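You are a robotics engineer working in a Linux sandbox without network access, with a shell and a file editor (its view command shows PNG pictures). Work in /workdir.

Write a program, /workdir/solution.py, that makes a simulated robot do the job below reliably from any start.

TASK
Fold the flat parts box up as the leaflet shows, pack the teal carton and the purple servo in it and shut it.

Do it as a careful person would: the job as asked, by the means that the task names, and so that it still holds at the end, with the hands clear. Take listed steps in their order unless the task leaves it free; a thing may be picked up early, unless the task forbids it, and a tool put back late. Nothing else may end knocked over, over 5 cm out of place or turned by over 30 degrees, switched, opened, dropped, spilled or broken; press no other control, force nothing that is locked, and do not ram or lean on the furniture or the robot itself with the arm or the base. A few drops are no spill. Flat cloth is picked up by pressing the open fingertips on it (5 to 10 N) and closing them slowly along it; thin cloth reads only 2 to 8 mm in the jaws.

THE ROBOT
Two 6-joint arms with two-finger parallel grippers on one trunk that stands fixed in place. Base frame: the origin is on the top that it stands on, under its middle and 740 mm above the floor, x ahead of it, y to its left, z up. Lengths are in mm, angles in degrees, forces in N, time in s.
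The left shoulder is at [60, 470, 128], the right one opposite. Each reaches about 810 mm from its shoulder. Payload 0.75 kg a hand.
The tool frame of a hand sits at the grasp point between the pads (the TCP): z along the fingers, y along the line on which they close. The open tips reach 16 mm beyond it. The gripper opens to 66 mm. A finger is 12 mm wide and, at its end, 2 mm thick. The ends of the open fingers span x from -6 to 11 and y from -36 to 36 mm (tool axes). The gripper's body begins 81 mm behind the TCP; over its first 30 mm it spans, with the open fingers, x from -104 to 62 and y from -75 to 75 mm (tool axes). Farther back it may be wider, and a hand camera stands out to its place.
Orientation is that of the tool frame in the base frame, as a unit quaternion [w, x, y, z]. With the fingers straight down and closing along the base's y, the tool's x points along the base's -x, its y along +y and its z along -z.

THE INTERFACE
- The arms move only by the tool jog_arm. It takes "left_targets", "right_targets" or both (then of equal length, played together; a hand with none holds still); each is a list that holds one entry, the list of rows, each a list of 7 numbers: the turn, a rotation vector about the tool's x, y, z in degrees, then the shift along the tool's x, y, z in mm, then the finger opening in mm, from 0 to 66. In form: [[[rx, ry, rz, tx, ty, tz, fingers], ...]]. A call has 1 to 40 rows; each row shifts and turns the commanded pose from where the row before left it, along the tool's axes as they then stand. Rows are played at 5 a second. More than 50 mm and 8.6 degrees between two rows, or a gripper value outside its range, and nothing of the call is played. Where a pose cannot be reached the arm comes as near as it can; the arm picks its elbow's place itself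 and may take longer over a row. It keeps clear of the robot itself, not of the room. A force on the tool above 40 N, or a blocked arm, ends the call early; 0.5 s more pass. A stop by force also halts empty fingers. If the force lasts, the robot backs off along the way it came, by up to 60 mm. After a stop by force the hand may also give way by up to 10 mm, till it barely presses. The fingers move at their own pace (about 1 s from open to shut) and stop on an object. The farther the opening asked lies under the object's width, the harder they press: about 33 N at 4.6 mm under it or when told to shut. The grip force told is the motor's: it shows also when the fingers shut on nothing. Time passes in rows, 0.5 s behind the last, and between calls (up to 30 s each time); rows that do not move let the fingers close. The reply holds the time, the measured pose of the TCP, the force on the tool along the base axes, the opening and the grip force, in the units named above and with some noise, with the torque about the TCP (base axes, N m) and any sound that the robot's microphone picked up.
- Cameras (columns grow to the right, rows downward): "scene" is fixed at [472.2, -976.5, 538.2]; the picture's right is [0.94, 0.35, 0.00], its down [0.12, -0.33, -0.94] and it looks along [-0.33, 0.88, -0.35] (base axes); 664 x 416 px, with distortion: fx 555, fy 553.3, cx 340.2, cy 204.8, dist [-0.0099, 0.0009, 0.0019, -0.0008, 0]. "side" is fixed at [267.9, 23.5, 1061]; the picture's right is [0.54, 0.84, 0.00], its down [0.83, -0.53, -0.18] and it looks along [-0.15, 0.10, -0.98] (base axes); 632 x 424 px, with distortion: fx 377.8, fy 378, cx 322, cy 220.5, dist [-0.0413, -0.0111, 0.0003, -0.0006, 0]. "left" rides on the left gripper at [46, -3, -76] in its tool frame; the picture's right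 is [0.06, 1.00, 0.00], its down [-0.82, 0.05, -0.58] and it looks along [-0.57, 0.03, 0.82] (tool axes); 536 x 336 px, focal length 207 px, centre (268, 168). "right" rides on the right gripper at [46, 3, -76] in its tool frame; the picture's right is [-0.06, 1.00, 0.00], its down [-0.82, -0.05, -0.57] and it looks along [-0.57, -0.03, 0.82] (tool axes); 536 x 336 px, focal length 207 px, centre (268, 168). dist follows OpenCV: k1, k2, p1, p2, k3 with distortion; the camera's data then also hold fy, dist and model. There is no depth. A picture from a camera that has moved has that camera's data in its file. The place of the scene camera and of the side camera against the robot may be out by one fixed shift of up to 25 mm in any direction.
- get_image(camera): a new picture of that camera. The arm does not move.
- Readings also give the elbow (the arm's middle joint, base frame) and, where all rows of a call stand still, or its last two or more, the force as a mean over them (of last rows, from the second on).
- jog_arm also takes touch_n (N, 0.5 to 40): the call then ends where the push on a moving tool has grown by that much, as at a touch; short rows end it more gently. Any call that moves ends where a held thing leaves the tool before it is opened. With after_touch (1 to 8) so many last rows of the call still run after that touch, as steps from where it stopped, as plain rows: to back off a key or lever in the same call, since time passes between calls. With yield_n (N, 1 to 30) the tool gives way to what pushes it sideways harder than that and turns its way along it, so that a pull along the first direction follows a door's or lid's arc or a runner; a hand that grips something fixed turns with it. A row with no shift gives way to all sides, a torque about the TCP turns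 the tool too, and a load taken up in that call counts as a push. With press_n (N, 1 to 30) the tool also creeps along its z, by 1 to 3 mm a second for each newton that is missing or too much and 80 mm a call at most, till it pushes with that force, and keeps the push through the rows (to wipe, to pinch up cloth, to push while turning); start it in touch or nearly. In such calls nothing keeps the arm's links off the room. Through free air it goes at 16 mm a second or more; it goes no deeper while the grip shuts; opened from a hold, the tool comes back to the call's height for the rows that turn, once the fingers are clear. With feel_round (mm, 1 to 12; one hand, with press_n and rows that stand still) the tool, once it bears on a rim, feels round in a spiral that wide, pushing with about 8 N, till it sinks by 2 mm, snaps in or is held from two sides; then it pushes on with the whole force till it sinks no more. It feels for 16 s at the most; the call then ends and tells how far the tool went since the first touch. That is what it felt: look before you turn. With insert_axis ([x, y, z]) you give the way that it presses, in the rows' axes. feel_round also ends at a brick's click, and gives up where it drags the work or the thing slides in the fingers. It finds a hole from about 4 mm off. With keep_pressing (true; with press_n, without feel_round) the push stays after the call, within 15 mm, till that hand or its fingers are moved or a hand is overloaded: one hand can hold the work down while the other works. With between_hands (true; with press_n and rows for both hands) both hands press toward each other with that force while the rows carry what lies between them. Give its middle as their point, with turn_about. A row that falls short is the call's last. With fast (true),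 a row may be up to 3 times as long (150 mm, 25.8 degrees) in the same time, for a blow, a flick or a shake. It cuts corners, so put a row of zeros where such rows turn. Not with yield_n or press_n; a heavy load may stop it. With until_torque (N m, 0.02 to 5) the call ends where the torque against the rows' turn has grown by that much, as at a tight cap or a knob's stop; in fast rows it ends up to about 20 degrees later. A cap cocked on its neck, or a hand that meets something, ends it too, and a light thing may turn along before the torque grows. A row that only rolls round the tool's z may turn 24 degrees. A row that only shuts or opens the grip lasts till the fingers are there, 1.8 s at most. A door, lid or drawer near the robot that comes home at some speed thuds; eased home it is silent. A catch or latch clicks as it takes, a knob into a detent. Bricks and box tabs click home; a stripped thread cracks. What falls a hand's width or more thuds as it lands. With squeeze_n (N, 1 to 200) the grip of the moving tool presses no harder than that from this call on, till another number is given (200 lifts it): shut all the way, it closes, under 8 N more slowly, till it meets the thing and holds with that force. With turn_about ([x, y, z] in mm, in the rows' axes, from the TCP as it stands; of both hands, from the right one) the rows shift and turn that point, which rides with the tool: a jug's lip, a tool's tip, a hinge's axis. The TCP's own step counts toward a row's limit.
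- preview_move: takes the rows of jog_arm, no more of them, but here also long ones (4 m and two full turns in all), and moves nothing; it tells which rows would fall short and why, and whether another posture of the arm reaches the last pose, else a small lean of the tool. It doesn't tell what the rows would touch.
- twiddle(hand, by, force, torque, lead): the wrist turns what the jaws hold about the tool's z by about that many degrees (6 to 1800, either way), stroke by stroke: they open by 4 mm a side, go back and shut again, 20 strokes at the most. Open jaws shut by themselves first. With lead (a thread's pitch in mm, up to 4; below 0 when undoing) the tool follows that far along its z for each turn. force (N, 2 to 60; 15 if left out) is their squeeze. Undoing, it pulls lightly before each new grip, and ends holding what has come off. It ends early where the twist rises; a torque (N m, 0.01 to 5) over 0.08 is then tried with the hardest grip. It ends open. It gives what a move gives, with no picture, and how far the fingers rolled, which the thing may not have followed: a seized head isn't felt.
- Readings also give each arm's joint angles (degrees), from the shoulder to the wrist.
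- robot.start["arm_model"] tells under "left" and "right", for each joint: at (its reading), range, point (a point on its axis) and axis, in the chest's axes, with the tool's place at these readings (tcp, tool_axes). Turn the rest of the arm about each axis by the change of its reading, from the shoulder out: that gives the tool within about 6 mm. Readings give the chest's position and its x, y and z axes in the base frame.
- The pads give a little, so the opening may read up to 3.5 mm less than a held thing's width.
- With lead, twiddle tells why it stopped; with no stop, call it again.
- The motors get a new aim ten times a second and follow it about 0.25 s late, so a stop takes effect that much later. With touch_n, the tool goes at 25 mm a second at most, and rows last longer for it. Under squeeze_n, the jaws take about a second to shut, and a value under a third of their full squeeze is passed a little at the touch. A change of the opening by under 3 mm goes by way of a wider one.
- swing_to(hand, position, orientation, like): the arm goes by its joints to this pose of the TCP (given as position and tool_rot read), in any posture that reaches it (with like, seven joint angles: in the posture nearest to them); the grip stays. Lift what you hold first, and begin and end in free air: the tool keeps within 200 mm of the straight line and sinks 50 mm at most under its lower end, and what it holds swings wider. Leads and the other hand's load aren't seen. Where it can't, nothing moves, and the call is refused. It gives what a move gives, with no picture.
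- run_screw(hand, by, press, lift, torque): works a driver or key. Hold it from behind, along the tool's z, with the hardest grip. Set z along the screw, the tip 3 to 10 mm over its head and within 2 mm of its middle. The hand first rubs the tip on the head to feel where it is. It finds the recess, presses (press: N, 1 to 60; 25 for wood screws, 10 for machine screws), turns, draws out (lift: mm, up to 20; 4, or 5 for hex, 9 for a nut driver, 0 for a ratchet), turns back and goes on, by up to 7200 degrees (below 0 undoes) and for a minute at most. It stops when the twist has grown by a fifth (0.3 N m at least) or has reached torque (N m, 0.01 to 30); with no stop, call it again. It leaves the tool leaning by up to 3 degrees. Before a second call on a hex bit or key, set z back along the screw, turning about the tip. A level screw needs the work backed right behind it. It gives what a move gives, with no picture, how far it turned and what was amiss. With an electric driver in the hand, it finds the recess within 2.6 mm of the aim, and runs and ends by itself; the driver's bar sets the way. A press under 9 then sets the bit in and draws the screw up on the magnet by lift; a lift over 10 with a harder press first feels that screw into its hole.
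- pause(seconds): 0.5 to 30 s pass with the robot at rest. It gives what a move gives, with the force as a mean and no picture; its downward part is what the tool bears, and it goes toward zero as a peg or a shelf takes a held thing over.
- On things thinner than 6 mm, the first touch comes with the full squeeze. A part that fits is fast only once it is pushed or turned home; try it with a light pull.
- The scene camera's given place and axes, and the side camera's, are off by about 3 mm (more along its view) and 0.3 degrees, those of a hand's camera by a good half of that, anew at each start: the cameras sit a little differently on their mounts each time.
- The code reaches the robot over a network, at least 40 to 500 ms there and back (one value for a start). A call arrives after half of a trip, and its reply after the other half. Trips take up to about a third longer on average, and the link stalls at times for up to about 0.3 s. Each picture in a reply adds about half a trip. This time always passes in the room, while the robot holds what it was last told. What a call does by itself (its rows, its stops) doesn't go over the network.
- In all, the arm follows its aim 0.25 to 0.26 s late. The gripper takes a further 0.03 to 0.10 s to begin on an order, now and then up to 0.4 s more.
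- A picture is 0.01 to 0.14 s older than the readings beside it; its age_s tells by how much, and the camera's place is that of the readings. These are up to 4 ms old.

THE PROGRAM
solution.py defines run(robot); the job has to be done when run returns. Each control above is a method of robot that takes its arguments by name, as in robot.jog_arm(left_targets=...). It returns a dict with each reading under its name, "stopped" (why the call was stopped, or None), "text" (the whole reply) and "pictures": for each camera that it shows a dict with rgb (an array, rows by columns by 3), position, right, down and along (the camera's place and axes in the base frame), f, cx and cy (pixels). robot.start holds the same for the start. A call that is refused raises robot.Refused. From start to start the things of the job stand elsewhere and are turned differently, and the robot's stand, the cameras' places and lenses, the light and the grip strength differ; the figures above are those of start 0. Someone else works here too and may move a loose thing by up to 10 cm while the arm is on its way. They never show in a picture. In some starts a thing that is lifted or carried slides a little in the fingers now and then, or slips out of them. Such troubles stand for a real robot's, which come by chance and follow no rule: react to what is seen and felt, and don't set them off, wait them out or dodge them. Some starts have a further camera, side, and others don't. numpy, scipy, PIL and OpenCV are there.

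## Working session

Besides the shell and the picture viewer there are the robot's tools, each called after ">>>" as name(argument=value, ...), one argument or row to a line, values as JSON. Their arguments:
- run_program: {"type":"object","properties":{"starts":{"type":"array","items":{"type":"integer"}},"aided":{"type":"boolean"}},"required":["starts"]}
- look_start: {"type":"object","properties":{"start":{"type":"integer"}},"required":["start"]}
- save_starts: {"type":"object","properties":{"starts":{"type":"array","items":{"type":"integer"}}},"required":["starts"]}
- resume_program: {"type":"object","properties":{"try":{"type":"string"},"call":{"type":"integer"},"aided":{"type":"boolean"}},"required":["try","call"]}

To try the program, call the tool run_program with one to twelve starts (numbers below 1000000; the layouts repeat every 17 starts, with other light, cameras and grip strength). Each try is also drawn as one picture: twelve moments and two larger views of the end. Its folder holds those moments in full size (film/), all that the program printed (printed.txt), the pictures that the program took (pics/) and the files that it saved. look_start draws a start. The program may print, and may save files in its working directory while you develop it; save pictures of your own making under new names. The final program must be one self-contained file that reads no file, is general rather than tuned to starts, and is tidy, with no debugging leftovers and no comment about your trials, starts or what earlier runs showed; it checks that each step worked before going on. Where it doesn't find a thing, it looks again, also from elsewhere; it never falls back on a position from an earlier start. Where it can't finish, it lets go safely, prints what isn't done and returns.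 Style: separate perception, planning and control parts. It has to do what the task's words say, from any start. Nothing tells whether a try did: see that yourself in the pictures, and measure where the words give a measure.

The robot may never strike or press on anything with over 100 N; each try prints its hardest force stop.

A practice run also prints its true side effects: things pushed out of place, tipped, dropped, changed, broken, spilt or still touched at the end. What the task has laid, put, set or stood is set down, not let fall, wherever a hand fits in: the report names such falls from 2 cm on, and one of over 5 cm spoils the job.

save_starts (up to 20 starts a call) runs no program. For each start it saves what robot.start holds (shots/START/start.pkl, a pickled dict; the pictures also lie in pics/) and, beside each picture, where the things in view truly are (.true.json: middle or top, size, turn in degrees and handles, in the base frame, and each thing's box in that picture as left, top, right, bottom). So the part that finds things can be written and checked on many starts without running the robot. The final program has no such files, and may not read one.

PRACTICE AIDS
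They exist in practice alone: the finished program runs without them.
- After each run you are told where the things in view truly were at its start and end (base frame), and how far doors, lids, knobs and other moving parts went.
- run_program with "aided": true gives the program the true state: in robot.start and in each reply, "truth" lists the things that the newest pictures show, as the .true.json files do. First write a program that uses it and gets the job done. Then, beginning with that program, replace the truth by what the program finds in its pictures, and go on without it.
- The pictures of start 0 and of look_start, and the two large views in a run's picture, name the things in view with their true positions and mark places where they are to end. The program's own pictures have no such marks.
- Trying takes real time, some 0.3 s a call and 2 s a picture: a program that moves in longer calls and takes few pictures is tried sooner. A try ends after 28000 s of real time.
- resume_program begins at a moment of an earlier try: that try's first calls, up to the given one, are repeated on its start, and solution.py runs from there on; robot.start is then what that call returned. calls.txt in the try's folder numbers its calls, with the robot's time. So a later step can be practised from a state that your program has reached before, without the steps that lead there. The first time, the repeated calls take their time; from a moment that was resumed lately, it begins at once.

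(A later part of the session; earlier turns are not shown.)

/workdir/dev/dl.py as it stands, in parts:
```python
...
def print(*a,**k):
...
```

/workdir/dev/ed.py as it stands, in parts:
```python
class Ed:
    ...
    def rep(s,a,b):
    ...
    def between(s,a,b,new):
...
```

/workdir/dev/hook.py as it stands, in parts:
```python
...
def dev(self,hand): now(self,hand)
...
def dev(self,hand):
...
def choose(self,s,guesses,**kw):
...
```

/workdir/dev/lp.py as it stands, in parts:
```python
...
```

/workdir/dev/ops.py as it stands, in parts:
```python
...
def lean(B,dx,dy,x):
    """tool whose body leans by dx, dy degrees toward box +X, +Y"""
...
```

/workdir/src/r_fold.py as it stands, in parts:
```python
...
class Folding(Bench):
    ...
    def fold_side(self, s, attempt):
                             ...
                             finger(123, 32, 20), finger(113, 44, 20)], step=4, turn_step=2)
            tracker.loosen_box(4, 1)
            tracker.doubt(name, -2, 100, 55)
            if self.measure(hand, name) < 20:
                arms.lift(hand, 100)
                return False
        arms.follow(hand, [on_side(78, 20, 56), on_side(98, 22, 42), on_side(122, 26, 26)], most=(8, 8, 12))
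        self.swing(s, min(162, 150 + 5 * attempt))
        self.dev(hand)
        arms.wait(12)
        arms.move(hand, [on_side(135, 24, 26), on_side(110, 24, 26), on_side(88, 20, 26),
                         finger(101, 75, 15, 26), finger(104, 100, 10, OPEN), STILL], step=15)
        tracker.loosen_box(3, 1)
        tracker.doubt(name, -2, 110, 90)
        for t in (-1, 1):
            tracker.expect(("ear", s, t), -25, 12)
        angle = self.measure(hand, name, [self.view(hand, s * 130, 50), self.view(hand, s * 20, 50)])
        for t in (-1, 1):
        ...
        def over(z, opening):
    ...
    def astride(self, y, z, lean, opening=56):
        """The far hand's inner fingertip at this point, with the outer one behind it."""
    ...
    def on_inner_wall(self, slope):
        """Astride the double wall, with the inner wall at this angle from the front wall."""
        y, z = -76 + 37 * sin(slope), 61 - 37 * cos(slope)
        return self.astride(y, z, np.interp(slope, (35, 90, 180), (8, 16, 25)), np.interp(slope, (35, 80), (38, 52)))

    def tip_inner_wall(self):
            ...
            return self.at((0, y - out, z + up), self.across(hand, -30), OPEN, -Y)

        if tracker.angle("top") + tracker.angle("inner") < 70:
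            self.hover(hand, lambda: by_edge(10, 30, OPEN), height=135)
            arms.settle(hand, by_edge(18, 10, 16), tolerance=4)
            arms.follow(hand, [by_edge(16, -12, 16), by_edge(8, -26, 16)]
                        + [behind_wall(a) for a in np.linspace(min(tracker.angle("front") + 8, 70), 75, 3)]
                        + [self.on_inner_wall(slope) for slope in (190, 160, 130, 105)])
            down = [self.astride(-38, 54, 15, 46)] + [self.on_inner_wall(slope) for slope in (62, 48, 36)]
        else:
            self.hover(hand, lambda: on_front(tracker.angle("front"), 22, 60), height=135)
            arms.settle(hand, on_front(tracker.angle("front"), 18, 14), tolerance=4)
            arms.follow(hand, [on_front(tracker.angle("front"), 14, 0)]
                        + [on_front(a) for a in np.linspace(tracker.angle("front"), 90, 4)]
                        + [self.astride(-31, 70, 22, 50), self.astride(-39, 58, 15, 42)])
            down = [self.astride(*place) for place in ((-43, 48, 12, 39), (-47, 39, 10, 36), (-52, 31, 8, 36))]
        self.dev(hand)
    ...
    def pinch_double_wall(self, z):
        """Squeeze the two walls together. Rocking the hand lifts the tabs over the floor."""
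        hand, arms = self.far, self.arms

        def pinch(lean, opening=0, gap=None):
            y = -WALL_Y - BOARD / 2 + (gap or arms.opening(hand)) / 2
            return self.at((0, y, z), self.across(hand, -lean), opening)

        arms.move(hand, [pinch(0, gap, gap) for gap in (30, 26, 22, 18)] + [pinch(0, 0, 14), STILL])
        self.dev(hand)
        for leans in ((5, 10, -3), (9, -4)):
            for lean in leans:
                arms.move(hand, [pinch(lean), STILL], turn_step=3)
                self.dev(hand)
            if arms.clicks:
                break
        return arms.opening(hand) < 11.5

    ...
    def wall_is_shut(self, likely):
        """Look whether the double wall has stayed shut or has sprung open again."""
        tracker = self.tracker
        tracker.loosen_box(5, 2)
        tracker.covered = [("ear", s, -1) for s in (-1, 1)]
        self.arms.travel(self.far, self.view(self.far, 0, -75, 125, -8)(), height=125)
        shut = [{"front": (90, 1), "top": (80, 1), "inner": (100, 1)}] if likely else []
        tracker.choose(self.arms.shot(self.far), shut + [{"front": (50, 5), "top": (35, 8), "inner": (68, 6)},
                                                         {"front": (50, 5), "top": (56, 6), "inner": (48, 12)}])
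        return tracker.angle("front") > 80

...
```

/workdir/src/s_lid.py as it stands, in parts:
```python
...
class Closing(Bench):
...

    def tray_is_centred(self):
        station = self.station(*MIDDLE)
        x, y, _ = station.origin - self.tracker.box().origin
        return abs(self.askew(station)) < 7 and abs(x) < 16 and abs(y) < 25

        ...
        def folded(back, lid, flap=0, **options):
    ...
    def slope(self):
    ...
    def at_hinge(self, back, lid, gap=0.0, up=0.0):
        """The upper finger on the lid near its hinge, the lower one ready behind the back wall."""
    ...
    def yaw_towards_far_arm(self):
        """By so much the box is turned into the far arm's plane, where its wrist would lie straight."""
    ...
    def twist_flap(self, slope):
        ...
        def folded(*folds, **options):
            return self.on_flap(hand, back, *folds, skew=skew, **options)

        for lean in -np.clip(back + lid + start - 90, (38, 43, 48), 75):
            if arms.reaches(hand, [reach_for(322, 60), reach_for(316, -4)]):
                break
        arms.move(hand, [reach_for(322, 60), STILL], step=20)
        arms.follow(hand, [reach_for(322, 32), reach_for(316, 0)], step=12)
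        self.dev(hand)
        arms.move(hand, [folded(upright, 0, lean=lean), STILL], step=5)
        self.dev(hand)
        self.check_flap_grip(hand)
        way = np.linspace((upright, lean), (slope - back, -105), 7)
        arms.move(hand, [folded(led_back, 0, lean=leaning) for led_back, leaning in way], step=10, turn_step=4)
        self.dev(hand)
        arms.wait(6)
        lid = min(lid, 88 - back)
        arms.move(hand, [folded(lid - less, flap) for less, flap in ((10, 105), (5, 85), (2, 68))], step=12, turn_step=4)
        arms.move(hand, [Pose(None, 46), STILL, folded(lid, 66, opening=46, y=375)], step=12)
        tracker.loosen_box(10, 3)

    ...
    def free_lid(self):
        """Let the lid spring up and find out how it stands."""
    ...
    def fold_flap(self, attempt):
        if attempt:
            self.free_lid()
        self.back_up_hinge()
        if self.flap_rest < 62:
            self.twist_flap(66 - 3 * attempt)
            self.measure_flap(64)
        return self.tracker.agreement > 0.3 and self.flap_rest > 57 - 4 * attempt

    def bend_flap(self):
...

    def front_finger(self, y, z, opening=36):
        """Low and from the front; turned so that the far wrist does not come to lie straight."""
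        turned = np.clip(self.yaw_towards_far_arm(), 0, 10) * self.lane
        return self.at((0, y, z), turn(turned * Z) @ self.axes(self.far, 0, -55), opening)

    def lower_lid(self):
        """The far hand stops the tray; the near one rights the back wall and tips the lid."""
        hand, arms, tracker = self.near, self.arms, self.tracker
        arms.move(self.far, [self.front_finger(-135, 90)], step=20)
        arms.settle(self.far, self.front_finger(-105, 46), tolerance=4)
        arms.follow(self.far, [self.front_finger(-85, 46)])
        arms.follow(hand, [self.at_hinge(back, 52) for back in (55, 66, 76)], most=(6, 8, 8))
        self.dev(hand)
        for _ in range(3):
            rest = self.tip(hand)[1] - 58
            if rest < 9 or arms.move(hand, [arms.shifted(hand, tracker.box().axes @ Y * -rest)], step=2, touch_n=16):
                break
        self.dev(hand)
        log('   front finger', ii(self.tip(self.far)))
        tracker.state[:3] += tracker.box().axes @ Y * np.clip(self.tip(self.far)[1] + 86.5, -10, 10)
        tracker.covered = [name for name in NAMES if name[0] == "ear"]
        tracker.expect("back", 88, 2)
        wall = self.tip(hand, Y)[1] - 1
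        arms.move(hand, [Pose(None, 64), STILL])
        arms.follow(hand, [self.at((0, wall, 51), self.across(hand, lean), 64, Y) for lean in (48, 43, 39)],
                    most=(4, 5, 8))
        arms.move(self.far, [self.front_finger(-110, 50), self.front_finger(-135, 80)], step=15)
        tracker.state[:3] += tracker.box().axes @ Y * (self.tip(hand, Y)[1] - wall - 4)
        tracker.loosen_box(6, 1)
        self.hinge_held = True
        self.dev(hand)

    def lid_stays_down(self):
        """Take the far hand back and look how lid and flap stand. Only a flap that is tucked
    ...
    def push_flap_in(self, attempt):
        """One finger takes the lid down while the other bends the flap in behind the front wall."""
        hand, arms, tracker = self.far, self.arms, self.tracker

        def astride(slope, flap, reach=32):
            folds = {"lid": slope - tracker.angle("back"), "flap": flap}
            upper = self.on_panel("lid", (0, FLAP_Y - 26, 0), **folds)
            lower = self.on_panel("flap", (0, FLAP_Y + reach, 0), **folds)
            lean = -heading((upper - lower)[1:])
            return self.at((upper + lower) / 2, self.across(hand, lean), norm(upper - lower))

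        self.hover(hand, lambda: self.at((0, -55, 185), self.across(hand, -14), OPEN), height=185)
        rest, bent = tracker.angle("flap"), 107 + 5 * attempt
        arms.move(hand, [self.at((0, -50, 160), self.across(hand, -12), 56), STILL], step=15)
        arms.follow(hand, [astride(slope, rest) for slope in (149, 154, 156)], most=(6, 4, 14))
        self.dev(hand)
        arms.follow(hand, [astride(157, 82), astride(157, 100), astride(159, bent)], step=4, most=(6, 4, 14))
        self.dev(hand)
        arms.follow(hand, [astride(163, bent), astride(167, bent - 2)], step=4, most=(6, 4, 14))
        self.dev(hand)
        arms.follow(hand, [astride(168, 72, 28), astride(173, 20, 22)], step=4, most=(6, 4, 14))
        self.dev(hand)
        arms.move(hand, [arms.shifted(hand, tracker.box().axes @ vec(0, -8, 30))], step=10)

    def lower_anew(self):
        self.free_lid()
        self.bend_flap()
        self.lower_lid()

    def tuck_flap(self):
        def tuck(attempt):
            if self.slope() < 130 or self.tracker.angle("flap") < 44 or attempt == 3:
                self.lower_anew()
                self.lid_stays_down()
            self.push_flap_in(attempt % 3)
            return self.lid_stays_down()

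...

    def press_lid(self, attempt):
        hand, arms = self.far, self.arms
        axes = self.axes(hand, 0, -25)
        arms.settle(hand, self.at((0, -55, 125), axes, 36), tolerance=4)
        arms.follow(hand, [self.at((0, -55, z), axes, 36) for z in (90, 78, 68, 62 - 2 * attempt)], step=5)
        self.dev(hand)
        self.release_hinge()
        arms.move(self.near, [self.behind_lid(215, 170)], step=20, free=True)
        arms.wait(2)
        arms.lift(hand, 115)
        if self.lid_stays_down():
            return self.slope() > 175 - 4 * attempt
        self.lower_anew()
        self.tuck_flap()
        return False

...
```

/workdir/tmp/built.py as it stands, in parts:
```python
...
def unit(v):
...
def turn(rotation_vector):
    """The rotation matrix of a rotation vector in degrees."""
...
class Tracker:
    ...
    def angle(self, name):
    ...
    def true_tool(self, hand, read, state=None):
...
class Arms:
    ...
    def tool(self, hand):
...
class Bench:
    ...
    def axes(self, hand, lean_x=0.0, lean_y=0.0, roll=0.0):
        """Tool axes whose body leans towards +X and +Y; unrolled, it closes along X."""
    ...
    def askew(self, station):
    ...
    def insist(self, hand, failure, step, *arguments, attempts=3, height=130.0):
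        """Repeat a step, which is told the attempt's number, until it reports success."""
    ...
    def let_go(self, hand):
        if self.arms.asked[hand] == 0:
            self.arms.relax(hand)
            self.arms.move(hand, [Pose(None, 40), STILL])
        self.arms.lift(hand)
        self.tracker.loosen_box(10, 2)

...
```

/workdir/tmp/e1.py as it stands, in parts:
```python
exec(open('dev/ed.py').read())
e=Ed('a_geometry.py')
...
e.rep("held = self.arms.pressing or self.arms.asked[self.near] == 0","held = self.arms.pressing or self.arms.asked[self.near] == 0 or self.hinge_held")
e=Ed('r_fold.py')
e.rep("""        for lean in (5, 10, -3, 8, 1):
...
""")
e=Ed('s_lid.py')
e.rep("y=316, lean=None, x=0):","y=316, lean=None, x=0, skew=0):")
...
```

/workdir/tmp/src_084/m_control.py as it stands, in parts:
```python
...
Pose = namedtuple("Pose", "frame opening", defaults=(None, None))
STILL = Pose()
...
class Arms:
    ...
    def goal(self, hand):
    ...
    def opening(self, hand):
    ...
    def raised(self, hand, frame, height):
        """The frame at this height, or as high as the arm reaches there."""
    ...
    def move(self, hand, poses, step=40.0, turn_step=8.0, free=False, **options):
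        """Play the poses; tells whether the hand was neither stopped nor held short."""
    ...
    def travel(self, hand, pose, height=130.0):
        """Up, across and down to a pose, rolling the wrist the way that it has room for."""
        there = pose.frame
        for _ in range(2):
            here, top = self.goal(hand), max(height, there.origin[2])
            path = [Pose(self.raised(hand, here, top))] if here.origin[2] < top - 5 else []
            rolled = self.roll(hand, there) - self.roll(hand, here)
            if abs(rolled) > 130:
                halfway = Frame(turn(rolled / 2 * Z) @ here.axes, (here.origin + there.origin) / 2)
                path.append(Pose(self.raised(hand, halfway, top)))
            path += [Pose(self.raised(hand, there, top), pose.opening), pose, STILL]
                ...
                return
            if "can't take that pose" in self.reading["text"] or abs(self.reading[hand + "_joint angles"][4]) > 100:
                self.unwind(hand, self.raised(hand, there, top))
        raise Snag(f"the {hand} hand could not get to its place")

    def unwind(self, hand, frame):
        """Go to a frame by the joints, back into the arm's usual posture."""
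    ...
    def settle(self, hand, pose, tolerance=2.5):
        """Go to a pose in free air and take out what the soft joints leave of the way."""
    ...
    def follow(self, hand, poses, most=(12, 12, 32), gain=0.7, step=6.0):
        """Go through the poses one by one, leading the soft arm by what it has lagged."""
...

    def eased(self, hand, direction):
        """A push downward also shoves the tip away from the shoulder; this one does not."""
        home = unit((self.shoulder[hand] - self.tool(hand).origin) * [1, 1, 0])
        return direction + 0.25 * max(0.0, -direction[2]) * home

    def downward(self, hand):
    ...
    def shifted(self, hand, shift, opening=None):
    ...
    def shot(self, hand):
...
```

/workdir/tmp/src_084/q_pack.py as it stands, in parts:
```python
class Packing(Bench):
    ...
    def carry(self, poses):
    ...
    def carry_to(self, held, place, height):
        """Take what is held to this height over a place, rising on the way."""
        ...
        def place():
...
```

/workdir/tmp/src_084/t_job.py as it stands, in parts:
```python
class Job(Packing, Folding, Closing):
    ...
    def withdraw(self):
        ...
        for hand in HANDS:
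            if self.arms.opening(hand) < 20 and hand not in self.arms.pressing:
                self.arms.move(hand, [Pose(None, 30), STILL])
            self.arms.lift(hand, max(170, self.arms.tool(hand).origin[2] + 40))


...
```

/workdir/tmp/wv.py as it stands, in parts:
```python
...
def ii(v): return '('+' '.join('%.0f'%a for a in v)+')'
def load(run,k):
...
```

```bash
cd /workdir; cat src/q_pack.py; sed -n '425,441p' runs/085_start112/calls.txt | tr '\n' ';'; python3 dev/ov.py 085_start112 63,65,66,67 2 600
```

```text
class Packing(Bench):
    """Finding the things, and moving the two items with the far hand."""

    def survey(self):
        """Find the blank; the half of the table that it lies on gives each hand its part."""
        tracker = self.tracker
        for view in ((130, 250, 195), (90, 300, 230), (190, 200, 230)):
            for hand in sorted(HANDS, key=lambda each: abs(self.arms.tool(each).origin[1])):
                self.arms.travel(hand, self.overview(hand, *view))
            shots, fits = {hand: self.arms.shot(hand) for hand in HANDS}, {}
            for hand, side in zip(HANDS, (1, -1)):
                yaws = 90 - side * 90 + np.arange(-56, 57, 4)
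                fits[hand] = tracker.fit_anywhere(shots[hand], vec(110, side * 190, 0), 161, yaws)
            self.near, self.far = sorted(HANDS, key=lambda each: -fits[each].score)
            log('  survey', [(h, ii(f.state[[0, 1, 5]]), ii(f[:2])) for h, f in fits.items()])
            if fits[self.near].score > 25:
                break
        else:
            raise Unfinished("the flat box is not to be seen")
        self.lane = 1.0 if self.near == "left" else -1.0
        tracker.adopt(shots[self.near], fits[self.near])
        for item in (CARTON, SERVO):
            if not any(self.spot(shots[hand], item) for hand in (self.far, self.near)):
                self.seek(item)

    def spot(self, shot, item, level=0.0):
        """Note where a picture shows the item; tells whether it does."""
        found = find_item(shot, self.tracker.camera(shot), item, vec(100, -self.lane * 130, 0), 300, level)
        log('  spot', item.name, found and (ii([*found.place[:2], found.yaw]), round(found.quality, 2)), true_item(shot, item))
        if found:
            self.sightings[item.name] = found
        return bool(found)

    def seek(self, item):
        """Look for the item from several places."""
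        for view in ((130, 250, 170), (60, 270, 170), (170, 150, 170), (110, 330, 170), (200, 60, 170)):
            self.arms.travel(self.far, self.overview(self.far, *view), height=150)
            if self.spot(self.arms.shot(self.far), item):
                return
        raise Unfinished(f"the {item.name} is not to be seen")

    def grips(self, item):
        """Ways to take the item, as turns from its own yaw, the roomiest first."""
        def awkwardness(way):
            tool = self.grip(item, way, 3).frame
            corners = tool([(-104, 0, -96), (62, 0, -96), (0, 75, -96), (0, -75, -96)])
            room = np.linalg.norm(corners[:, :2], axis=1).min()
            rolled = abs(self.arms.roll(self.far, tool))
            return rolled / 4 + 3 * max(0, rolled - 150) + 3 * max(0, 70 - room) + (60 if way % 180 else 0)

        return sorted(range(0, 360, 180 if item is CARTON else 90), key=awkwardness)

    def grip(self, item, way, height):
        """The open hand over the item; close to the mast it leans away from that."""
        place, yaw, _ = self.sightings[item.name]
        level = turn((yaw + way) * Z)
        lean = unit(place * [1, 1, 0]) @ level * np.interp(norm(place[:2]), (110, 180), (16, 0))
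        axes = level @ turn([-np.clip(lean[1], -5, 5), lean[0], 0]) @ np.column_stack([X, -Y, -Z])
        return self.at(place + Z * height, axes, OPEN, frame=BASE)

    def line_up(self, item, attempt):
        """Bring the open fingers right over the item, looking again at each step."""
        hand, arms, height, last = self.far, self.arms, 80, None
        for _ in range(7):
            ways = self.grips(item)
            way = ways[attempt // 2 % len(ways)]
            if last is not None and height < 50:
                way = min(ways, key=lambda each: abs(wrap(self.sightings[item.name].yaw + each - last)))
            aimed, last = self.grip(item, way, height), self.sightings[item.name].yaw + way
            if height > 50:
                arms.travel(hand, aimed, height=115)
            else:
                arms.settle(hand, aimed)
            if not self.spot(arms.shot(hand), item):
                self.seek(item)
                height = 80
                continue
            way = min(ways, key=lambda each: abs(wrap(self.sightings[item.name].yaw + each - last)))
            miss = arms.tool(hand).relative(self.grip(item, way, height).frame)
            off, turned = norm(miss.origin[:2]), norm(rotation_vector(miss.axes))
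            if height < 50 and abs(miss.origin[1]) < 4 and off < 8 and turned < 7:
                return way
            height = 34 if off < 40 and turned < 40 else 80
        raise Snag(f"the hand does not line up with the {item.name}")

    def pick_up(self, item, attempt):
        """Take the item; gives the tool's place in the item's frame."""
        hand, arms = self.far, self.arms
        way = self.line_up(item, attempt)
        arms.move(hand, [self.grip(item, way, 10)], step=10)
        arms.press(hand, 3, [STILL] * 8)
        table = arms.tool(hand)(Z * TIP)[2]
        log('  touch', round(table))
        if table > 14:
            raise Snag(f"a finger came down on the {item.name}")
        arms.move(hand, [arms.shifted(hand, Z * 3), Pose(None, 0), STILL])
        if not self.has_hold():
            raise Snag(f"the fingers missed the {item.name}")
        self.carried = item
        place, yaw, _ = self.sightings[item.name]
        lying = Frame(turn((yaw + way) * Z), place)
        held = lying.relative(arms.tool(hand))
        return Frame(held.axes, held.origin - vec(0, held(Z * TIP)[1], held(Z * TIP)[2] - 3))

    def has_hold(self):
        return 12 < self.arms.opening(self.far) < 60

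    def carry(self, poses):
        self.arms.move(self.far, poses + [STILL], step=22, turn_step=7)
        if not self.has_hold():
            name, self.carried = self.carried.name, None
            raise Snag(f"the {name} slipped out of the fingers")

    def carry_to(self, held, place, height):
        """Take what is held to this height over a place, rising on the way."""
        hand, arms = self.far, self.arms
        here, there = arms.goal(hand), Frame(place.axes, place.origin + Z * height).carry(held)
        rolled = arms.roll(hand, there) - arms.roll(hand, here)
        halfway = (here.origin + there.origin) / 2 * [1, 1, 0] + Z * there.origin[2]
        up = there.origin[2] - here.origin[2] if self.is_by_tray(here.origin) else min(height, 36)
        self.carry([arms.shifted(hand, Z * up), Pose(Frame(turn(rolled / 2 * Z) @ here.axes, halfway)), Pose(there)])

    def is_by_tray(self, point):
        return self.tracker.angle("front") > 45 and self.tracker.box().inside(point)[1] > -230

    def is_in_the_way(self, item):
        return -self.lane * self.sightings[item.name].place[1] < 140

    def free_place(self, item):
        """A bare spot between the mast and the far arm, away from the other item."""
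        own = self.sightings[item.name].place
        other = self.sightings[(SERVO if item is CARTON else CARTON).name].place
        places = [vec(x, -self.lane * y, 0) for x in range(15, 91, 15) for y in range(175, 296, 15)]
        return min(places, key=lambda place: norm(place - own) + 0.7 * abs(place[0] - 75)
                   + 10 * max(0, 110 - norm(place - other)))

    def put_aside(self, item, attempt):
        hand, arms = self.far, self.arms
        arms.travel(hand, self.grip(item, self.grips(item)[attempt // 2 % 2], 80), height=115)
        if not self.spot(arms.shot(hand), item):
            self.seek(item)
        if self.is_in_the_way(item):
            held = self.pick_up(item, attempt)
            place = Frame(self.station(0, 0).axes @ turn(-90 * Z), self.free_place(item))
            self.carry_to(held, place, 36)
            self.carry([Pose(Frame(place.axes, place.origin + Z * 9).carry(held))])
            self.set_down()
            if not self.spot(arms.shot(hand), item):
                self.seek(item)
        return not self.is_in_the_way(item)

    def clear_work_place(self):
        for item in sorted((CARTON, SERVO), key=lambda each: -abs(self.sightings[each.name].place[1])):
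            if -self.lane * self.sightings[item.name].place[1] < 175:
                self.insist(self.far, f"the {item.name} could not be put aside", self.put_aside, item, attempts=5)
        self.arms.travel(self.far, self.overview(self.far, 190, 250, 170))

    def look_into_tray(self, item):
        shot = self.arms.shot(self.far)
        self.tracker.correct(shot, loose=True)
        return self.spot(shot, item, BOARD) and self.is_packed(item)

    def pack_item(self, item, x, attempt):
        hand, arms = self.far, self.arms
        if attempt:
            arms.travel(hand, self.at((0, -10, 110), self.across(hand), OPEN))
            if self.look_into_tray(item):
                return True
            self.seek(item)
        held = self.pick_up(item, attempt)

        def place():
            return self.tracker.box().carry(Frame(self.across(hand) @ np.diag([1, -1, -1]), vec(x, -6, BOARD)))

        def over(height):
            return Pose(Frame(place().axes, place().origin + Z * height).carry(held))

        self.carry_to(held, place(), 76)
        for _ in range(3):
            aimed = place().origin
            self.look(hand)
            if norm(place().origin - aimed) < 30:
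                break
            self.carry([over(76)])
        arms.settle(hand, over(70), tolerance=4)
        self.carry([over(10)])
        self.set_down()
        return self.look_into_tray(item)

    def pack(self):
        for item, x in ((CARTON, -32), (SERVO, 47)):
            self.insist(self.far, f"the {item.name} is not packed", self.pack_item, item, self.lane * x, attempts=6)
425 700.2 s jog_arm;426 702.4 s jog_arm;427 703.6 s jog_arm;428 703.7 s get_image;429 707.4 s jog_arm;430 707.5 s get_image;431 708.8 s jog_arm;432 709.6 s jog_arm;433 710.4 s jog_arm;434 710.4 s get_image;435 711.8 s jog_arm;436 714.0 s jog_arm;437 715.6 s jog_arm;438 720.4 s jog_arm;439 720.5 s get_image;440 723.1 s jog_arm;441 723.1 s get_image;[ WARN:0@0.020] global loadsave.cpp:275 findDecoder imread_('/workdir/runs/085_start112/ov065.jpg'): can't open/read file: check file path/integrity
Traceback (most recent call last):
  File "/workdir/dev/ov.py", line 6, in <module>
    a=cv2.resize(cv2.imread(f),(W,int(W*.627)),interpolation=cv2.INTER_AREA); cv2.putText(a,k,(5,20),0,.6,(0,255,255),2); ims.append(a)
cv2.error: OpenCV(4.12.0) /io/opencv/modules/imgproc/src/resize.cpp:4208: error: (-215:Assertion failed) !ssize.empty() in function 'resize'
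```

View /workdir/tmp/m.png

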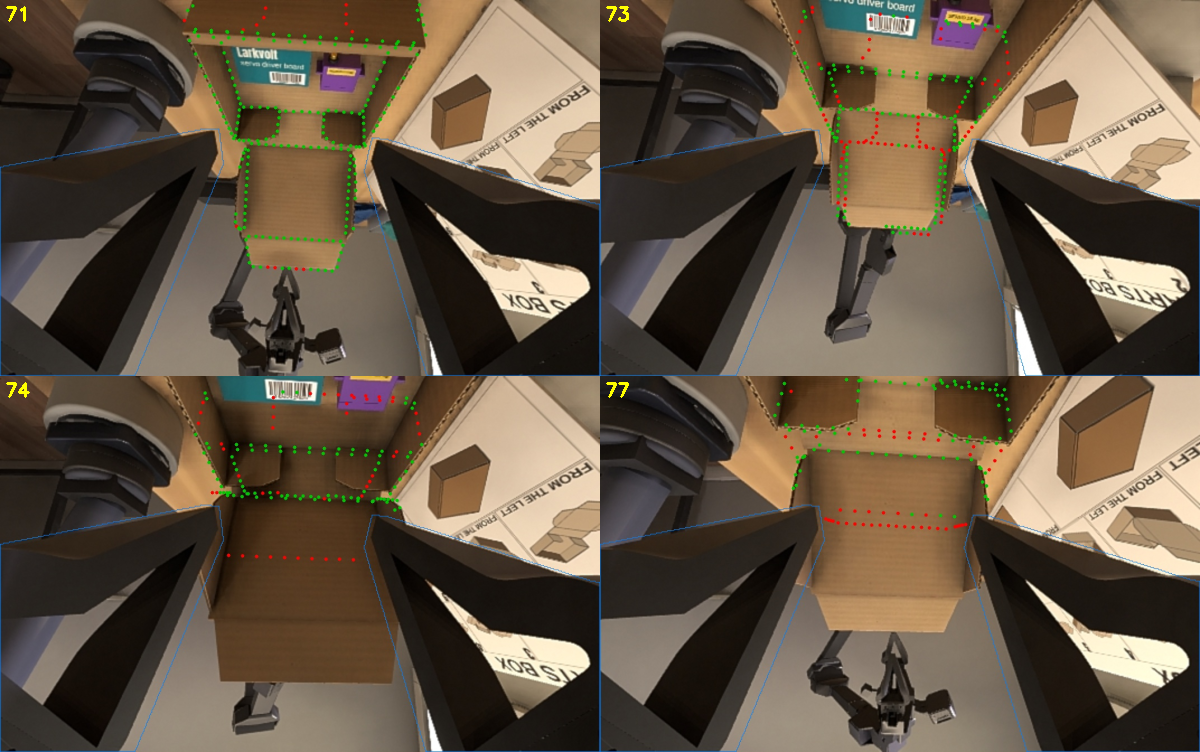

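```bash
cd /workdir; ls runs/085_start112/pics | tail -14 | tr '\n' ' '; python3 dev/lp.py 3 500 "085_start112:*range(-7,-1)"; cat > tmp/t2.py <<'E'
__name__='x'; exec(open('tmp/wv.py').read())
for k in (62,65,66,67):
    T,s=load('085_start112',k); t=T.true_tool('left',s.tool); print(k,ii(s.tool(Z*TIP)),ii(t(Z*TIP)),ii(T.state[6:12]),[(x['name'],ii(x['centre']),x.get('tilt')) for x in s.truth if 'servo' in x['name']])
E
python3 tmp/t2.py
```

```text
475_left.json 475_left.png 477_left.json 477_left.png 481_left.json 481_left.png 486_left.json 486_left.png 488_left.json 488_left.png 490_left.json 490_left.png 512_scene.json 512_scene.png 62 (137 -6 66) (135 -5 65) (-2 1 -0 -0 1 2) [('purple servo', '(15 301 10)', 0)]
65 (24 302 35) (22 306 34) (-2 4 -1 -1 -0 2) [('purple servo', '(15 301 10)', 0)]
66 (203 -17 65) (202 -15 65) (-1 2 -0 -1 -0 2) [('purple servo', '(206 -22 70)', 4)]
67 (230 -67 65) (230 -59 63) (-0 8 -2 -1 0 0) [('purple servo', '(234 -73 70)', 4)]
```

View /workdir/tmp/m.png

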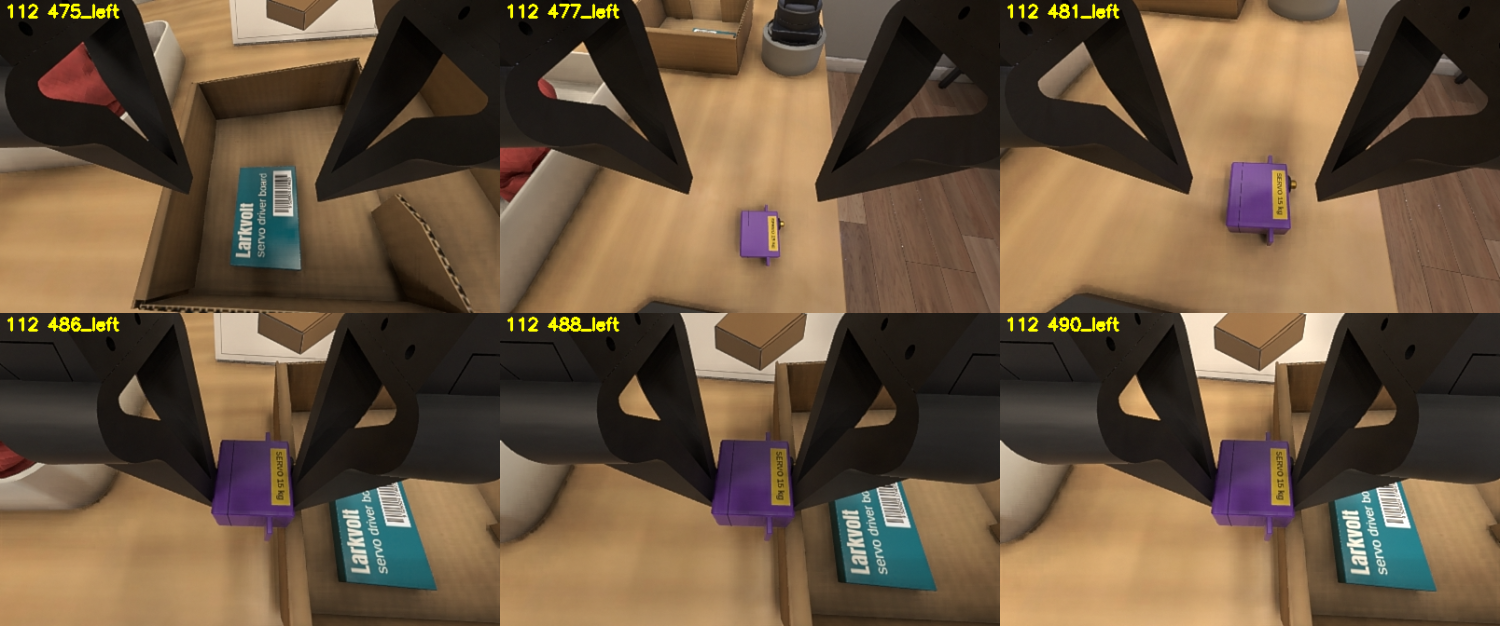

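```bash
cd /workdir; cat > dev/K <<'E'
#!/bin/bash
# only the truth lines of a stage on
W=170 /workdir/dev/C $1 $2 | grep "^# \|>\| C\| !\|SNAG" | grep -v ">lid_st" | sed 's/ w[-+]=[-0-9/]*//g; s/ t[0-9]* / /; s/back=/b/; s/lid=/l/; s/flap=/f/; s/lean([-0-9]* /L/; s/>\(..\)[a-z_]*[0-9][0-9]/\1/' | head -${3:-100}
E
chmod +x dev/K; dev/K 085_start110 bend_flap; dev/K 085_start113 bend_flap; dev/K 085_start116 bend_flap; dev/K 085_start102 bend_flap 9;  dev/K 085_start94 bend_flap 9
```

```text
# 085_start110
 ba58 b41 l52 f2 (0 142 47) F(3 7 1) g36/0 L51) T(162 -19 2 -179 0)
 tw90 b41 l52 f2 (-2 120 213) F(2 -15 -4) g66/0 L-37) T(162 -19 2 -179 0)
 tw92 b43 l59 f24 (-1 112 196) F(-5 20 3) g2/33 L-36) T(162 -37 2 -179 0)
 tw96 b9 l68 f113 (-2 166 174) F(2 -11 6) g2/33 L-75) T(165 -8 2 -177 0)
 lo46 b46 l68 (0 94 66) F(6 16 5) g36/0 L51) T(166 0 2 -177 0)
 !530 stopped in row 6 (right hand): the force on the tool changed
 !531 stopped in row 4 (right hand): the force on the tool changed
 !532 stopped in row 4 (right hand): the force on the tool changed
 lo51 b55 l63 (-2 85 69) F(-1 -1 1) g36/0 L51) T(168 1 2 -177 0)
 lo64 b76 l53 (0 73 72) F(3 8 1) g64/0 L39) T(168 2 2 -178 0)
 C77l (173 -3 181) T(167 3 -178) b76/87 l53/42 f59/59
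 C79l (171 -2 181) T(167 6 -179) b-99/42 l54/45
 su10 l54 f59 (2 -38 213) F(1 -7 -2) g66/0 L-42) T(167 6 2 -179 0)
 ba58 b32 l54 f59 (-0 142 50) F(4 7 2) g36/0 L51) T(167 6 2 -179 0)
 tw90 b32 l54 f59 (-1 114 203) F(2 -12 -2) g66/0 L-58) T(167 6 2 -179 0)
 tw92 b33 l51 f61 (-3 115 203) F(2 -3 1) g2/32 L-58) T(167 6 2 -179 0)
 tw96 b28 l35 f127 (-16 160 175) F(5 -36 7) g2/34 L-75) T(181 14 2 -178 0)
 lo46 b48 l68 (-1 95 68) F(9 25 10) g36/0 L51) T(172 16 2 -178 0)
 lo51 b88 l51 f68 (-2 50 77) F(4 9 11) g35/0 L53) T(173 15 1 -178 0)
 !590 stopped in row 2 (right hand): the force on the tool passed 
 lo64 b81 l55 f68 (-4 38 81) F(-3 -2 3) g64/0 L43) T(173 27 2 -179 0)
 C85l (175 17 182) T(173 27 -179) b81/90 l56/48 f68/78
 pu99 b86 l72 f83 (0 -56 102) F(-2 11 -1) g46/0 L-19) T(173 22 2 -178 0)
 pu01 b86 l73 f104 (1 -50 95) F(-2 9 -1) g37/0 L-39) T(174 22 2 -179 0)
 pu03 b87 l80 f94 (-4 -55 82) F(-2 -0 4) g38/0 L-47) T(175 21 2 -179 0)
 pu05 b88 l87 f91 (-0 -70 75) F(1 -10 -1) g47/1 L-2) T(174 21 2 -179 0)
 C87l (176 17 183) T(174 21 -179) b88/89 l87/86 f91/92
 pr29 b88 l92 f88 (-0 -55 63) F(-1 1 6) g36/0 L-25) T(174 21 2 -179 0)
 C88l (178 16 183) T(174 21 -179) b88/90 l93/91 f87/88
 sh42 b88 l93 f87 (6 -132 169) F(-3 8 4) g66/0 L-40) T(174 21 2 -179 0)
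# 085_start113
 ba58 b42 l40 f1 (1 146 49) F(3 7 1) g36/0 L51) T(168 -32 2 180 0)
 tw90 b44 l40 f1 (1 154 208) F(6 -22 -7) g66/0 L-37) T(168 -32 2 180 0)
 tw92 b36 l56 f38 (2 130 188) F(-5 21 6) g2/33 L-38) T(168 -32 2 180 0)
 tw96 b7 l67 f112 (7 165 163) F(3 -13 9) g2/33 L-79) T(190 -4 2 179 0)
 !526 stopped in row 3 (left hand): the force on the tool passed i
 lo46 b66 l56 (-2 92 66) F(1 14 5) g36/0 L51) T(174 -1 2 -180 0)
 lo51 b86 l50 (-2 58 65) F(2 10 3) g36/0 L51) T(175 8 2 -180 0)
 lo64 b86 l60 f64 (1 55 73) F(3 8 0) g64/0 L39) T(175 8 2 -180 0)
 C76l (171 6 180) T(175 9 180) b86/88 l60/57 f64/71
 pu99 b86 l69 f66 (1 -55 105) F(-3 15 2) g50/0 L-13) T(175 10 2 180 0)
 pu01 b86 l71 f93 (1 -50 95) F(-3 9 0) g38/1 L-39) T(179 10 2 177 0)
 pu03 b86 l75 f94 (-0 -51 82) F(-0 1 5) g38/1 L-47) T(182 9 2 175 0)
 pu05 b90 l84 f52 (0 -71 69) F(1 -11 -1) g48/0 L-2) T(180 9 2 176 0)
 C78l (178 7 178) T(179 12 176) b84/90 l61/57 f54/45
 pu99 b87 l70 f55 (0 -60 110) F(-3 16 1) g55/0 L-0) T(179 12 2 176 0)
 pu01 b86 l74 f106 (-0 -49 94) F(-5 9 -1) g35/1 L-42) T(186 9 2 172 0)
 pu03 b87 l79 f99 (0 -53 83) F(-2 -0 4) g36/0 L-50) T(188 8 2 170 0)
 pu05 b88 l88 f91 (-2 -69 74) F(3 -11 -1) g47/0 L-2) T(186 10 2 170 0)
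 C80l (197 -8 176) T(186 10 170) b88/89 l88/90 f91/88
 pr29 b88 l94 f86 (-1 -55 64) F(-2 2 7) g36/0 L-25) T(186 10 2 170 0)
 C81l (207 7 174) T(185 11 170) b-99/89 l94/92 f85/88
 sh42 l94 f85 (14 -115 165) F(-8 8 3) g66/0 L-39) T(185 11 2 170 0)
# 085_start116
 ba58 b41 l44 f-10 (-1 146 46) F(-2 6 2) g36/0 L51) T(171 25 2 2 0)
 tw90 b38 l48 f-13 (0 145 207) F(-3 -14 -2) g66/0 L-33) T(171 24 2 2 0)
 tw92 b30 l62 f31 (1 136 185) F(6 24 7) g2/25 L-33) T(173 22 2 3 0)
 tw96 b15 l61 f111 (-0 169 161) F(-4 -18 11) g2/25 L-79) T(182 11 3 0 3)
 lo46 b73 l54 (1 90 69) F(-3 10 5) g36/1 L51) T(185 3 2 3 0)
 !425 stopped in row 17 (left hand): the force on the tool changed
 lo51 b90 l60 f61 (2 63 64) F(1 -3 -1) g36/1 L51) T(187 2 2 4 0)
 lo64 b85 l60 f61 (-0 53 78) F(-3 7 1) g64/0 L39) T(187 -6 2 5 0)
 C61r (182 -0 5) T(187 -6 5) b85/89 l60/55 f61/65
 pu99 b86 l72 f61 (-2 -58 104) F(6 15 1) g51/0 L-6) T(187 -8 2 5 0)
 pu01 b86 l74 f96 (-1 -52 94) F(6 9 -0) g38/1 L-35) T(189 -6 2 6 0)
 pu03 b87 l78 f97 (1 -56 80) F(3 3 2) g38/0 L-43) T(192 -4 2 8 0)
 pu05 b87 l85 f92 (-0 -69 76) F(-4 -12 -2) g48/0 L2) T(192 -5 2 8 0)
 C63r (184 -1 5) T(191 -5 8) b87/90 l85/85 f92/94
 pr29 b88 l92 f88 (-1 -56 61) F(1 1 6) g36/0 L-21) T(192 -4 2 8 0)
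 C64r (186 0 6) T(192 -4 8) b88/89 l92/92 f88/88
 sh42 b88 l92 f88 (-3 -130 173) F(7 8 2) g66/0 L-37) T(192 -4 2 8 0)
# 085_start102
 ba58 b39 l44 f-16 (-0 147 48) F(-5 6 3) g36/0 L51) T(174 25 2 -6 0)
 tw90 b39 l44 f-16 (1 161 209) F(-3 -20 -5) g66/0 L-37) T(174 25 2 -6 0)
 tw92 b32 l54 f39 (1 132 197) F(5 23 5) g2/32 L-37) T(174 26 2 -7 0)
 tw96 b32 l36 f125 (7 167 179) F(-3 -16 7) g2/32 L-72) T(178 15 2 -4 1)
 lo46 b78 l54 f66 (1 91 67) F(-7 8 3) g36/0 L51) T(170 14 2 -7 0)
 !546 stopped in row 17 (left hand): the force on the tool changed
 lo51 b90 l70 f66 (5 65 65) F(1 -1 1) g36/1 L51) T(171 13 2 -7 0)
 lo64 b88 l64 f66 (0 51 75) F(-3 6 -4) g64/0 L39) T(169 8 2 -6 0)
# 085_start94
 ba58 b37 l48 f-12 (2 144 49) F(5 5 3) g36/0 L51) T(171 -27 2 -178 0)
 tw90 b37 l48 f-12 (1 149 212) F(5 -20 -6) g66/0 L-35) T(171 -27 2 -178 0)
 tw92 b22 l68 f34 (1 131 195) F(-5 22 6) g2/26 L-35) T(172 -28 2 -179 0)
 tw96 b36 l35 f126 (-2 164 171) F(3 -18 8) g2/26 L-76) T(174 -28 2 179 0)
 lo46 b74 l54 (0 91 69) F(3 10 4) g36/0 L51) T(169 -30 2 178 0)
 !505 stopped in row 17 (right hand): the force on the tool change
 lo51 b90 l65 f64 (-1 63 65) F(-2 -2 2) g36/1 L51) T(169 -30 2 178 0)
 lo64 b84 l63 f64 (1 52 75) F(2 5 -0) g64/0 L39) T(169 -15 2 177 0)
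```

```bash
cd /workdir; cat > tmp/e2.py <<'E'
exec(open('dev/ed.py').read())
e=Ed('q_pack.py')
e.rep("self.carry_to(held, place(), 76)","self.carry_to(held, place(), 104)")
e.rep("self.carry([over(76)])","self.carry([over(104)])")
e.rep("arms.settle(hand, over(70), tolerance=4)","arms.settle(hand, over(76), tolerance=4)")
e=Ed('m_control.py')
e.rep("""                self.unwind(hand, self.raised(hand, there, top))
""","""                self.unwind(hand, self.raised(hand, there, top))
            elif "stretched" in self.reading["text"]:
                self.move(hand, [self.shifted(hand, 40 * self.homeward(hand))], step=20)
""")
e.rep("""    def eased(self""","""    def homeward(self, hand):
        return unit((self.shoulder[hand] - self.tool(hand).origin) * [1, 1, 0])

    def eased(self""")
e.rep("""        home = unit((self.shoulder[hand] - self.tool(hand).origin) * [1, 1, 0])
        return direction + 0.25 * max(0.0, -direction[2]) * home
""","""        return direction + 0.25 * max(0.0, -direction[2]) * self.homeward(hand)
""")
e=Ed('r_fold.py')
e.rep("np.interp(slope, (35, 90, 180), (8, 16, 25)), np.interp(slope, (35, 80), (38, 52)))","np.interp(slope, (35, 100, 180), (8, 21, 25)), np.interp(slope, (35, 90), (38, 57)))")
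e.rep("down = [self.astride(-38, 54, 15, 46)] +","down = [self.astride(-39, 56, 17, 53)] +")
e.rep("return arms.opening(hand) < 11.5","return 5 < arms.opening(hand) < 11.5")
e.rep("""        tracker.choose(self.arms.shot(self.far), shut + [{"front": (50, 5), "top": (35, 8), "inner": (68, 6)},
                                                         {"front": (50, 5), "top": (56, 6), "inner": (48, 12)}])
""","""        sprung = [{"front": (48, 6), "top": (top, 7), "inner": (inner, 9)}
                  for top, inner in ((35, 68), (56, 48), (52, 26), (42, 4), (10, 4))]
        tracker.choose(self.arms.shot(self.far), shut + sprung)
""")
e=Ed('s_lid.py')
e.rep("""        arms.move(hand, [folded(upright, 0, lean=lean), STILL], step=5)
""","""        arms.follow(hand, [folded(upright, 0, y=312, lean=lean)], step=5)
        arms.move(hand, [STILL])
""")
e.rep("arms.move(hand, [folded(led_back, 0, lean=leaning) for led_back, leaning in way], step=10, turn_step=4)","arms.follow(hand, [folded(led_back, 0, y=312, lean=leaning) for led_back, leaning in way[1:]], step=10)")
e.rep("(slope - back, -105), 7)","(slope - back, -105), 6)")
e.rep("""        arms.move(hand, [folded(lid - less, flap) for less, flap in ((10, 105), (5, 85), (2, 68))], step=12, turn_step=4)
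        arms.move(hand, [Pose(None, 46), STILL, folded(lid, 66, opening=46, y=375)], step=12)
""","""        arms.follow(hand, [folded(lid - less, flap, y=312) for less, flap in ((8, 95), (2, 68))], step=12)
        away = arms.goal(hand).axes @ Z * -60
        arms.move(hand, [Pose(None, 46), STILL, arms.shifted(hand, away)], step=12)
""")
e.between("    def front_finger(self","        self.dev(hand)\n        for _ in range(3)",'''    def front_finger(self, y, z):
        """Low and from the front; turned so that the far wrist does not come to lie straight."""
        turned = np.clip(self.yaw_towards_far_arm(), 0, 10) * self.lane
        return self.at((-14 * self.lane, y, z), turn(turned * Z) @ self.axes(self.far, 0, -42), 44)

    def right_back_wall(self):
        """The far hand stops the tray; the near one rights the back wall and tips the lid."""
        hand, arms, tracker = self.near, self.arms, self.tracker
        arms.settle(self.far, self.front_finger(-112, 85), tolerance=4)
        arms.follow(self.far, [self.front_finger(-101, 52), self.front_finger(-91, 47), self.front_finger(-87, 46)], step=10)
        way = np.linspace(min(tracker.angle("back") + 12, 55), 76, 3)
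        arms.follow(hand, [self.at_hinge(back, 52) for back in way], most=(6, 8, 8))
''')
e.rep("self.tip(self.far)[1] + 86.5","self.tip(self.far)[1] + 87.5")
e.rep("[self.front_finger(-110, 50), self.front_finger(-135, 80)]","[self.front_finger(-104, 58), self.front_finger(-130, 92)]")
e.between("    def lower_anew(self","    def press_lid",'''    def lower_lid(self, anew=False):
        def lower(attempt):
            if attempt or anew:
                self.free_lid()
                self.bend_flap()
            self.right_back_wall()
            return self.lid_stays_down() or self.is_ready_to_tuck()

        self.insist(self.far, "the lid does not come down", lower)

    def is_ready_to_tuck(self):
        return self.slope() > 130 and self.tracker.angle("flap") > 44

    def tuck_flap(self):
        def tuck(attempt):
            if attempt == 3 or not self.is_ready_to_tuck():
                self.lower_lid(anew=True)
            self.push_flap_in(attempt % 3)
            return self.lid_stays_down()

        self.insist(self.far, "the flap is not tucked in", tuck, attempts=5)

''')
e.rep("        self.lower_anew()\n","        self.lower_lid(anew=True)\n")
e.rep("107 + 5 * attempt","113 + 4 * attempt")
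e.rep("""        return self.tracker.agreement > 0.3 and self.flap_rest > 57 - 4 * attempt
""","""        in_place = self.tracker.agreement > 0.3 and (attempt > 1 or self.tray_is_centred(1.3))
        return in_place and self.flap_rest > 57 - 4 * attempt
""")
e.rep("def tray_is_centred(self):","def tray_is_centred(self, slack=1.0):")
e.rep("return abs(self.askew(station)) < 7 and abs(x) < 16 and abs(y) < 25","return max(abs(self.askew(station)) / 7, abs(x) / 16, abs(y) / 22) < slack")
e=Ed('t_job.py')
e.rep("""            if self.arms.opening(hand) < 20 and hand not in self.arms.pressing:
                self.arms.move(hand, [Pose(None, 30), STILL])
""","""            if self.arms.asked[hand] == 0:
                self.arms.move(hand, [Pose(None, self.arms.opening(hand) + 25), STILL])
""")
E
python3 tmp/e2.py && python3 -c "exec(open('dev/hook.py').read())"; rm -f log.txt; dev/K 085_start109 fold_wings 26;  dev/K 085_start112 fold_wings 24
```

```text
# 085_start109
 tw52 l51 f-33 (-61 96 155) F(-3 -7 5) g3/30 L4) T(171 -32 1 -180 0)
 C56r (167 -31 180) T(171 -33 -180) b41/41 l-99/40
 he69 l43 f-9 (-46 134 152) F(-7 -8 3) g13/2 L8) T(170 -33 1 180 0)
 C57r (166 -31 180) T(170 -33 180) b41/45 l-99/34
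 tw52 l44 f-31 (57 111 153) F(-6 -6 4) g2/30 L11) T(169 -34 1 179 0)
 C59r (164 -34 181) T(171 -35 -179) b36/37 l-99/40
 !437 stopped in row 2 (right hand): the held thing left the tool;
 !438 stopped in row 2 (right hand): the held thing left the tool;
 he69 l44 f2 (55 148 148) F(0 1 0) g16/2 L13) T(184 -33 2 -172 0)
 C60r (175 -33 188) T(184 -33 -172) b41/39 l-99/45
 !454 stopped in row 2 (right hand): the held thing left the tool;
 he69 b44 l45 f2 (56 129 152) F(2 -0 1) g14/1 L6) T(198 -30 1 -164 0)
 C62r (187 -28 196) T(198 -30 -164) b48/48 l-99/44
 C64l (192 -22 195) T(194 -22 -164) b-99/46 l43/43
 su10 l43 f2 (7 -38 206) F(1 -9 -1) g66/0 L-37) T(194 -22 2 -164 0)
 fe96 b47 l43 f2 (-2 -84 23) F(-0 -1 2) g9/30 L4) T(192 -16 2 -166 0)
 C68l (169 -18 179) T(170 -22 179) b-99/44 l42/42
 su10 l42 f2 (2 -33 209) F(3 -9 -2) g66/0 L-37) T(170 -22 2 179 0)
 !503 stopped in row 2 (right hand): the held thing left the tool;
 he69 l48 f0 (48 124 154) F(0 4 -1) g11/4 L4) T(170 -20 2 179 0)
 C72r (164 -21 179) T(170 -20 179) b40/42 l-99/38
 C74l (163 -6 179) T(169 -12 179) b-99/41 l42/37
 su10 l42 f0 (1 -40 207) F(2 -8 -2) g66/0 L-39) T(169 -12 2 179 0)
 ba58 b46 l41 f0 (1 145 51) F(3 7 -0) g36/0 L51) T(170 -17 2 178 0)
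 tw90 b48 l40 f0 (-0 158 213) F(2 -14 -3) g66/0 L-35) T(170 -16 2 178 0)
# 085_start112
 tw52 l44 f-34 (-70 110 155) F(-5 -2 8) g3/34 L11) T(176 -34 1 179 0)
 C44r (166 -29 180) T(175 -34 178) b43/44 l-99/29
 !325 stopped in row 1 (right hand): the held thing left the tool;
 he69 l42 f-14 (-49 149 152) F(-1 -1 1) g15/2 L18) T(170 -34 1 176 0)
 C45r (164 -28 178) T(170 -34 176) b36/39 l-99/26
 tw52 l51 f-44 (65 138 152) F(-1 -2 5) g3/33 L23) T(170 -34 1 175 0)
 C47r (165 -44 174) T(170 -34 175) b33/42 l-99/17
 !350 stopped in row 2 (right hand): the held thing left the tool;
 he69 l41 f-14 (52 178 139) F(1 0 -1) g16/4 L31) T(177 -35 1 180 0)
 C48r (171 -41 179) T(177 -35 180) b30/38 l-99/24
 he69 l39 f-7 (46 175 138) F(-1 -3 1) g13/3 L28) T(177 -35 1 -180 0)
 C50r (172 -38 180) T(177 -35 -180) b27/32 l-99/27
 C52l (174 -20 181) T(175 -28 -180) b-99/30 l33/25
 su10 l33 f-19 (0 -38 207) F(3 -8 -3) g66/0 L-37) T(175 -28 2 -180 0)
 st87 b28 l32 f4 (1 227 181) F(-0 -1 3) g2/33 L25) T(175 -24 2 -180 0)
 st91 b25 l88 f-6 (3 84 179) F(4 10 2) g2/33 L-17) T(175 -25 2 -180 0)
 st95 b90 l24 f-16 (-0 19 219) F(7 22 -7) g2/33 L-10) T(176 -24 6 180 3)
 C58l (173 -12 180) T(175 -18 180) b-99/46 l42/40
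 su10 l42 f-5 (4 -32 210) F(3 -9 -3) g66/0 L-37) T(175 -18 2 180 0)
 SNAG the left hand was held up on its way
 SNAG the left hand could not get to its place
 SNAG the left hand could not get to its place
 SNAG the left hand could not get to its place
```

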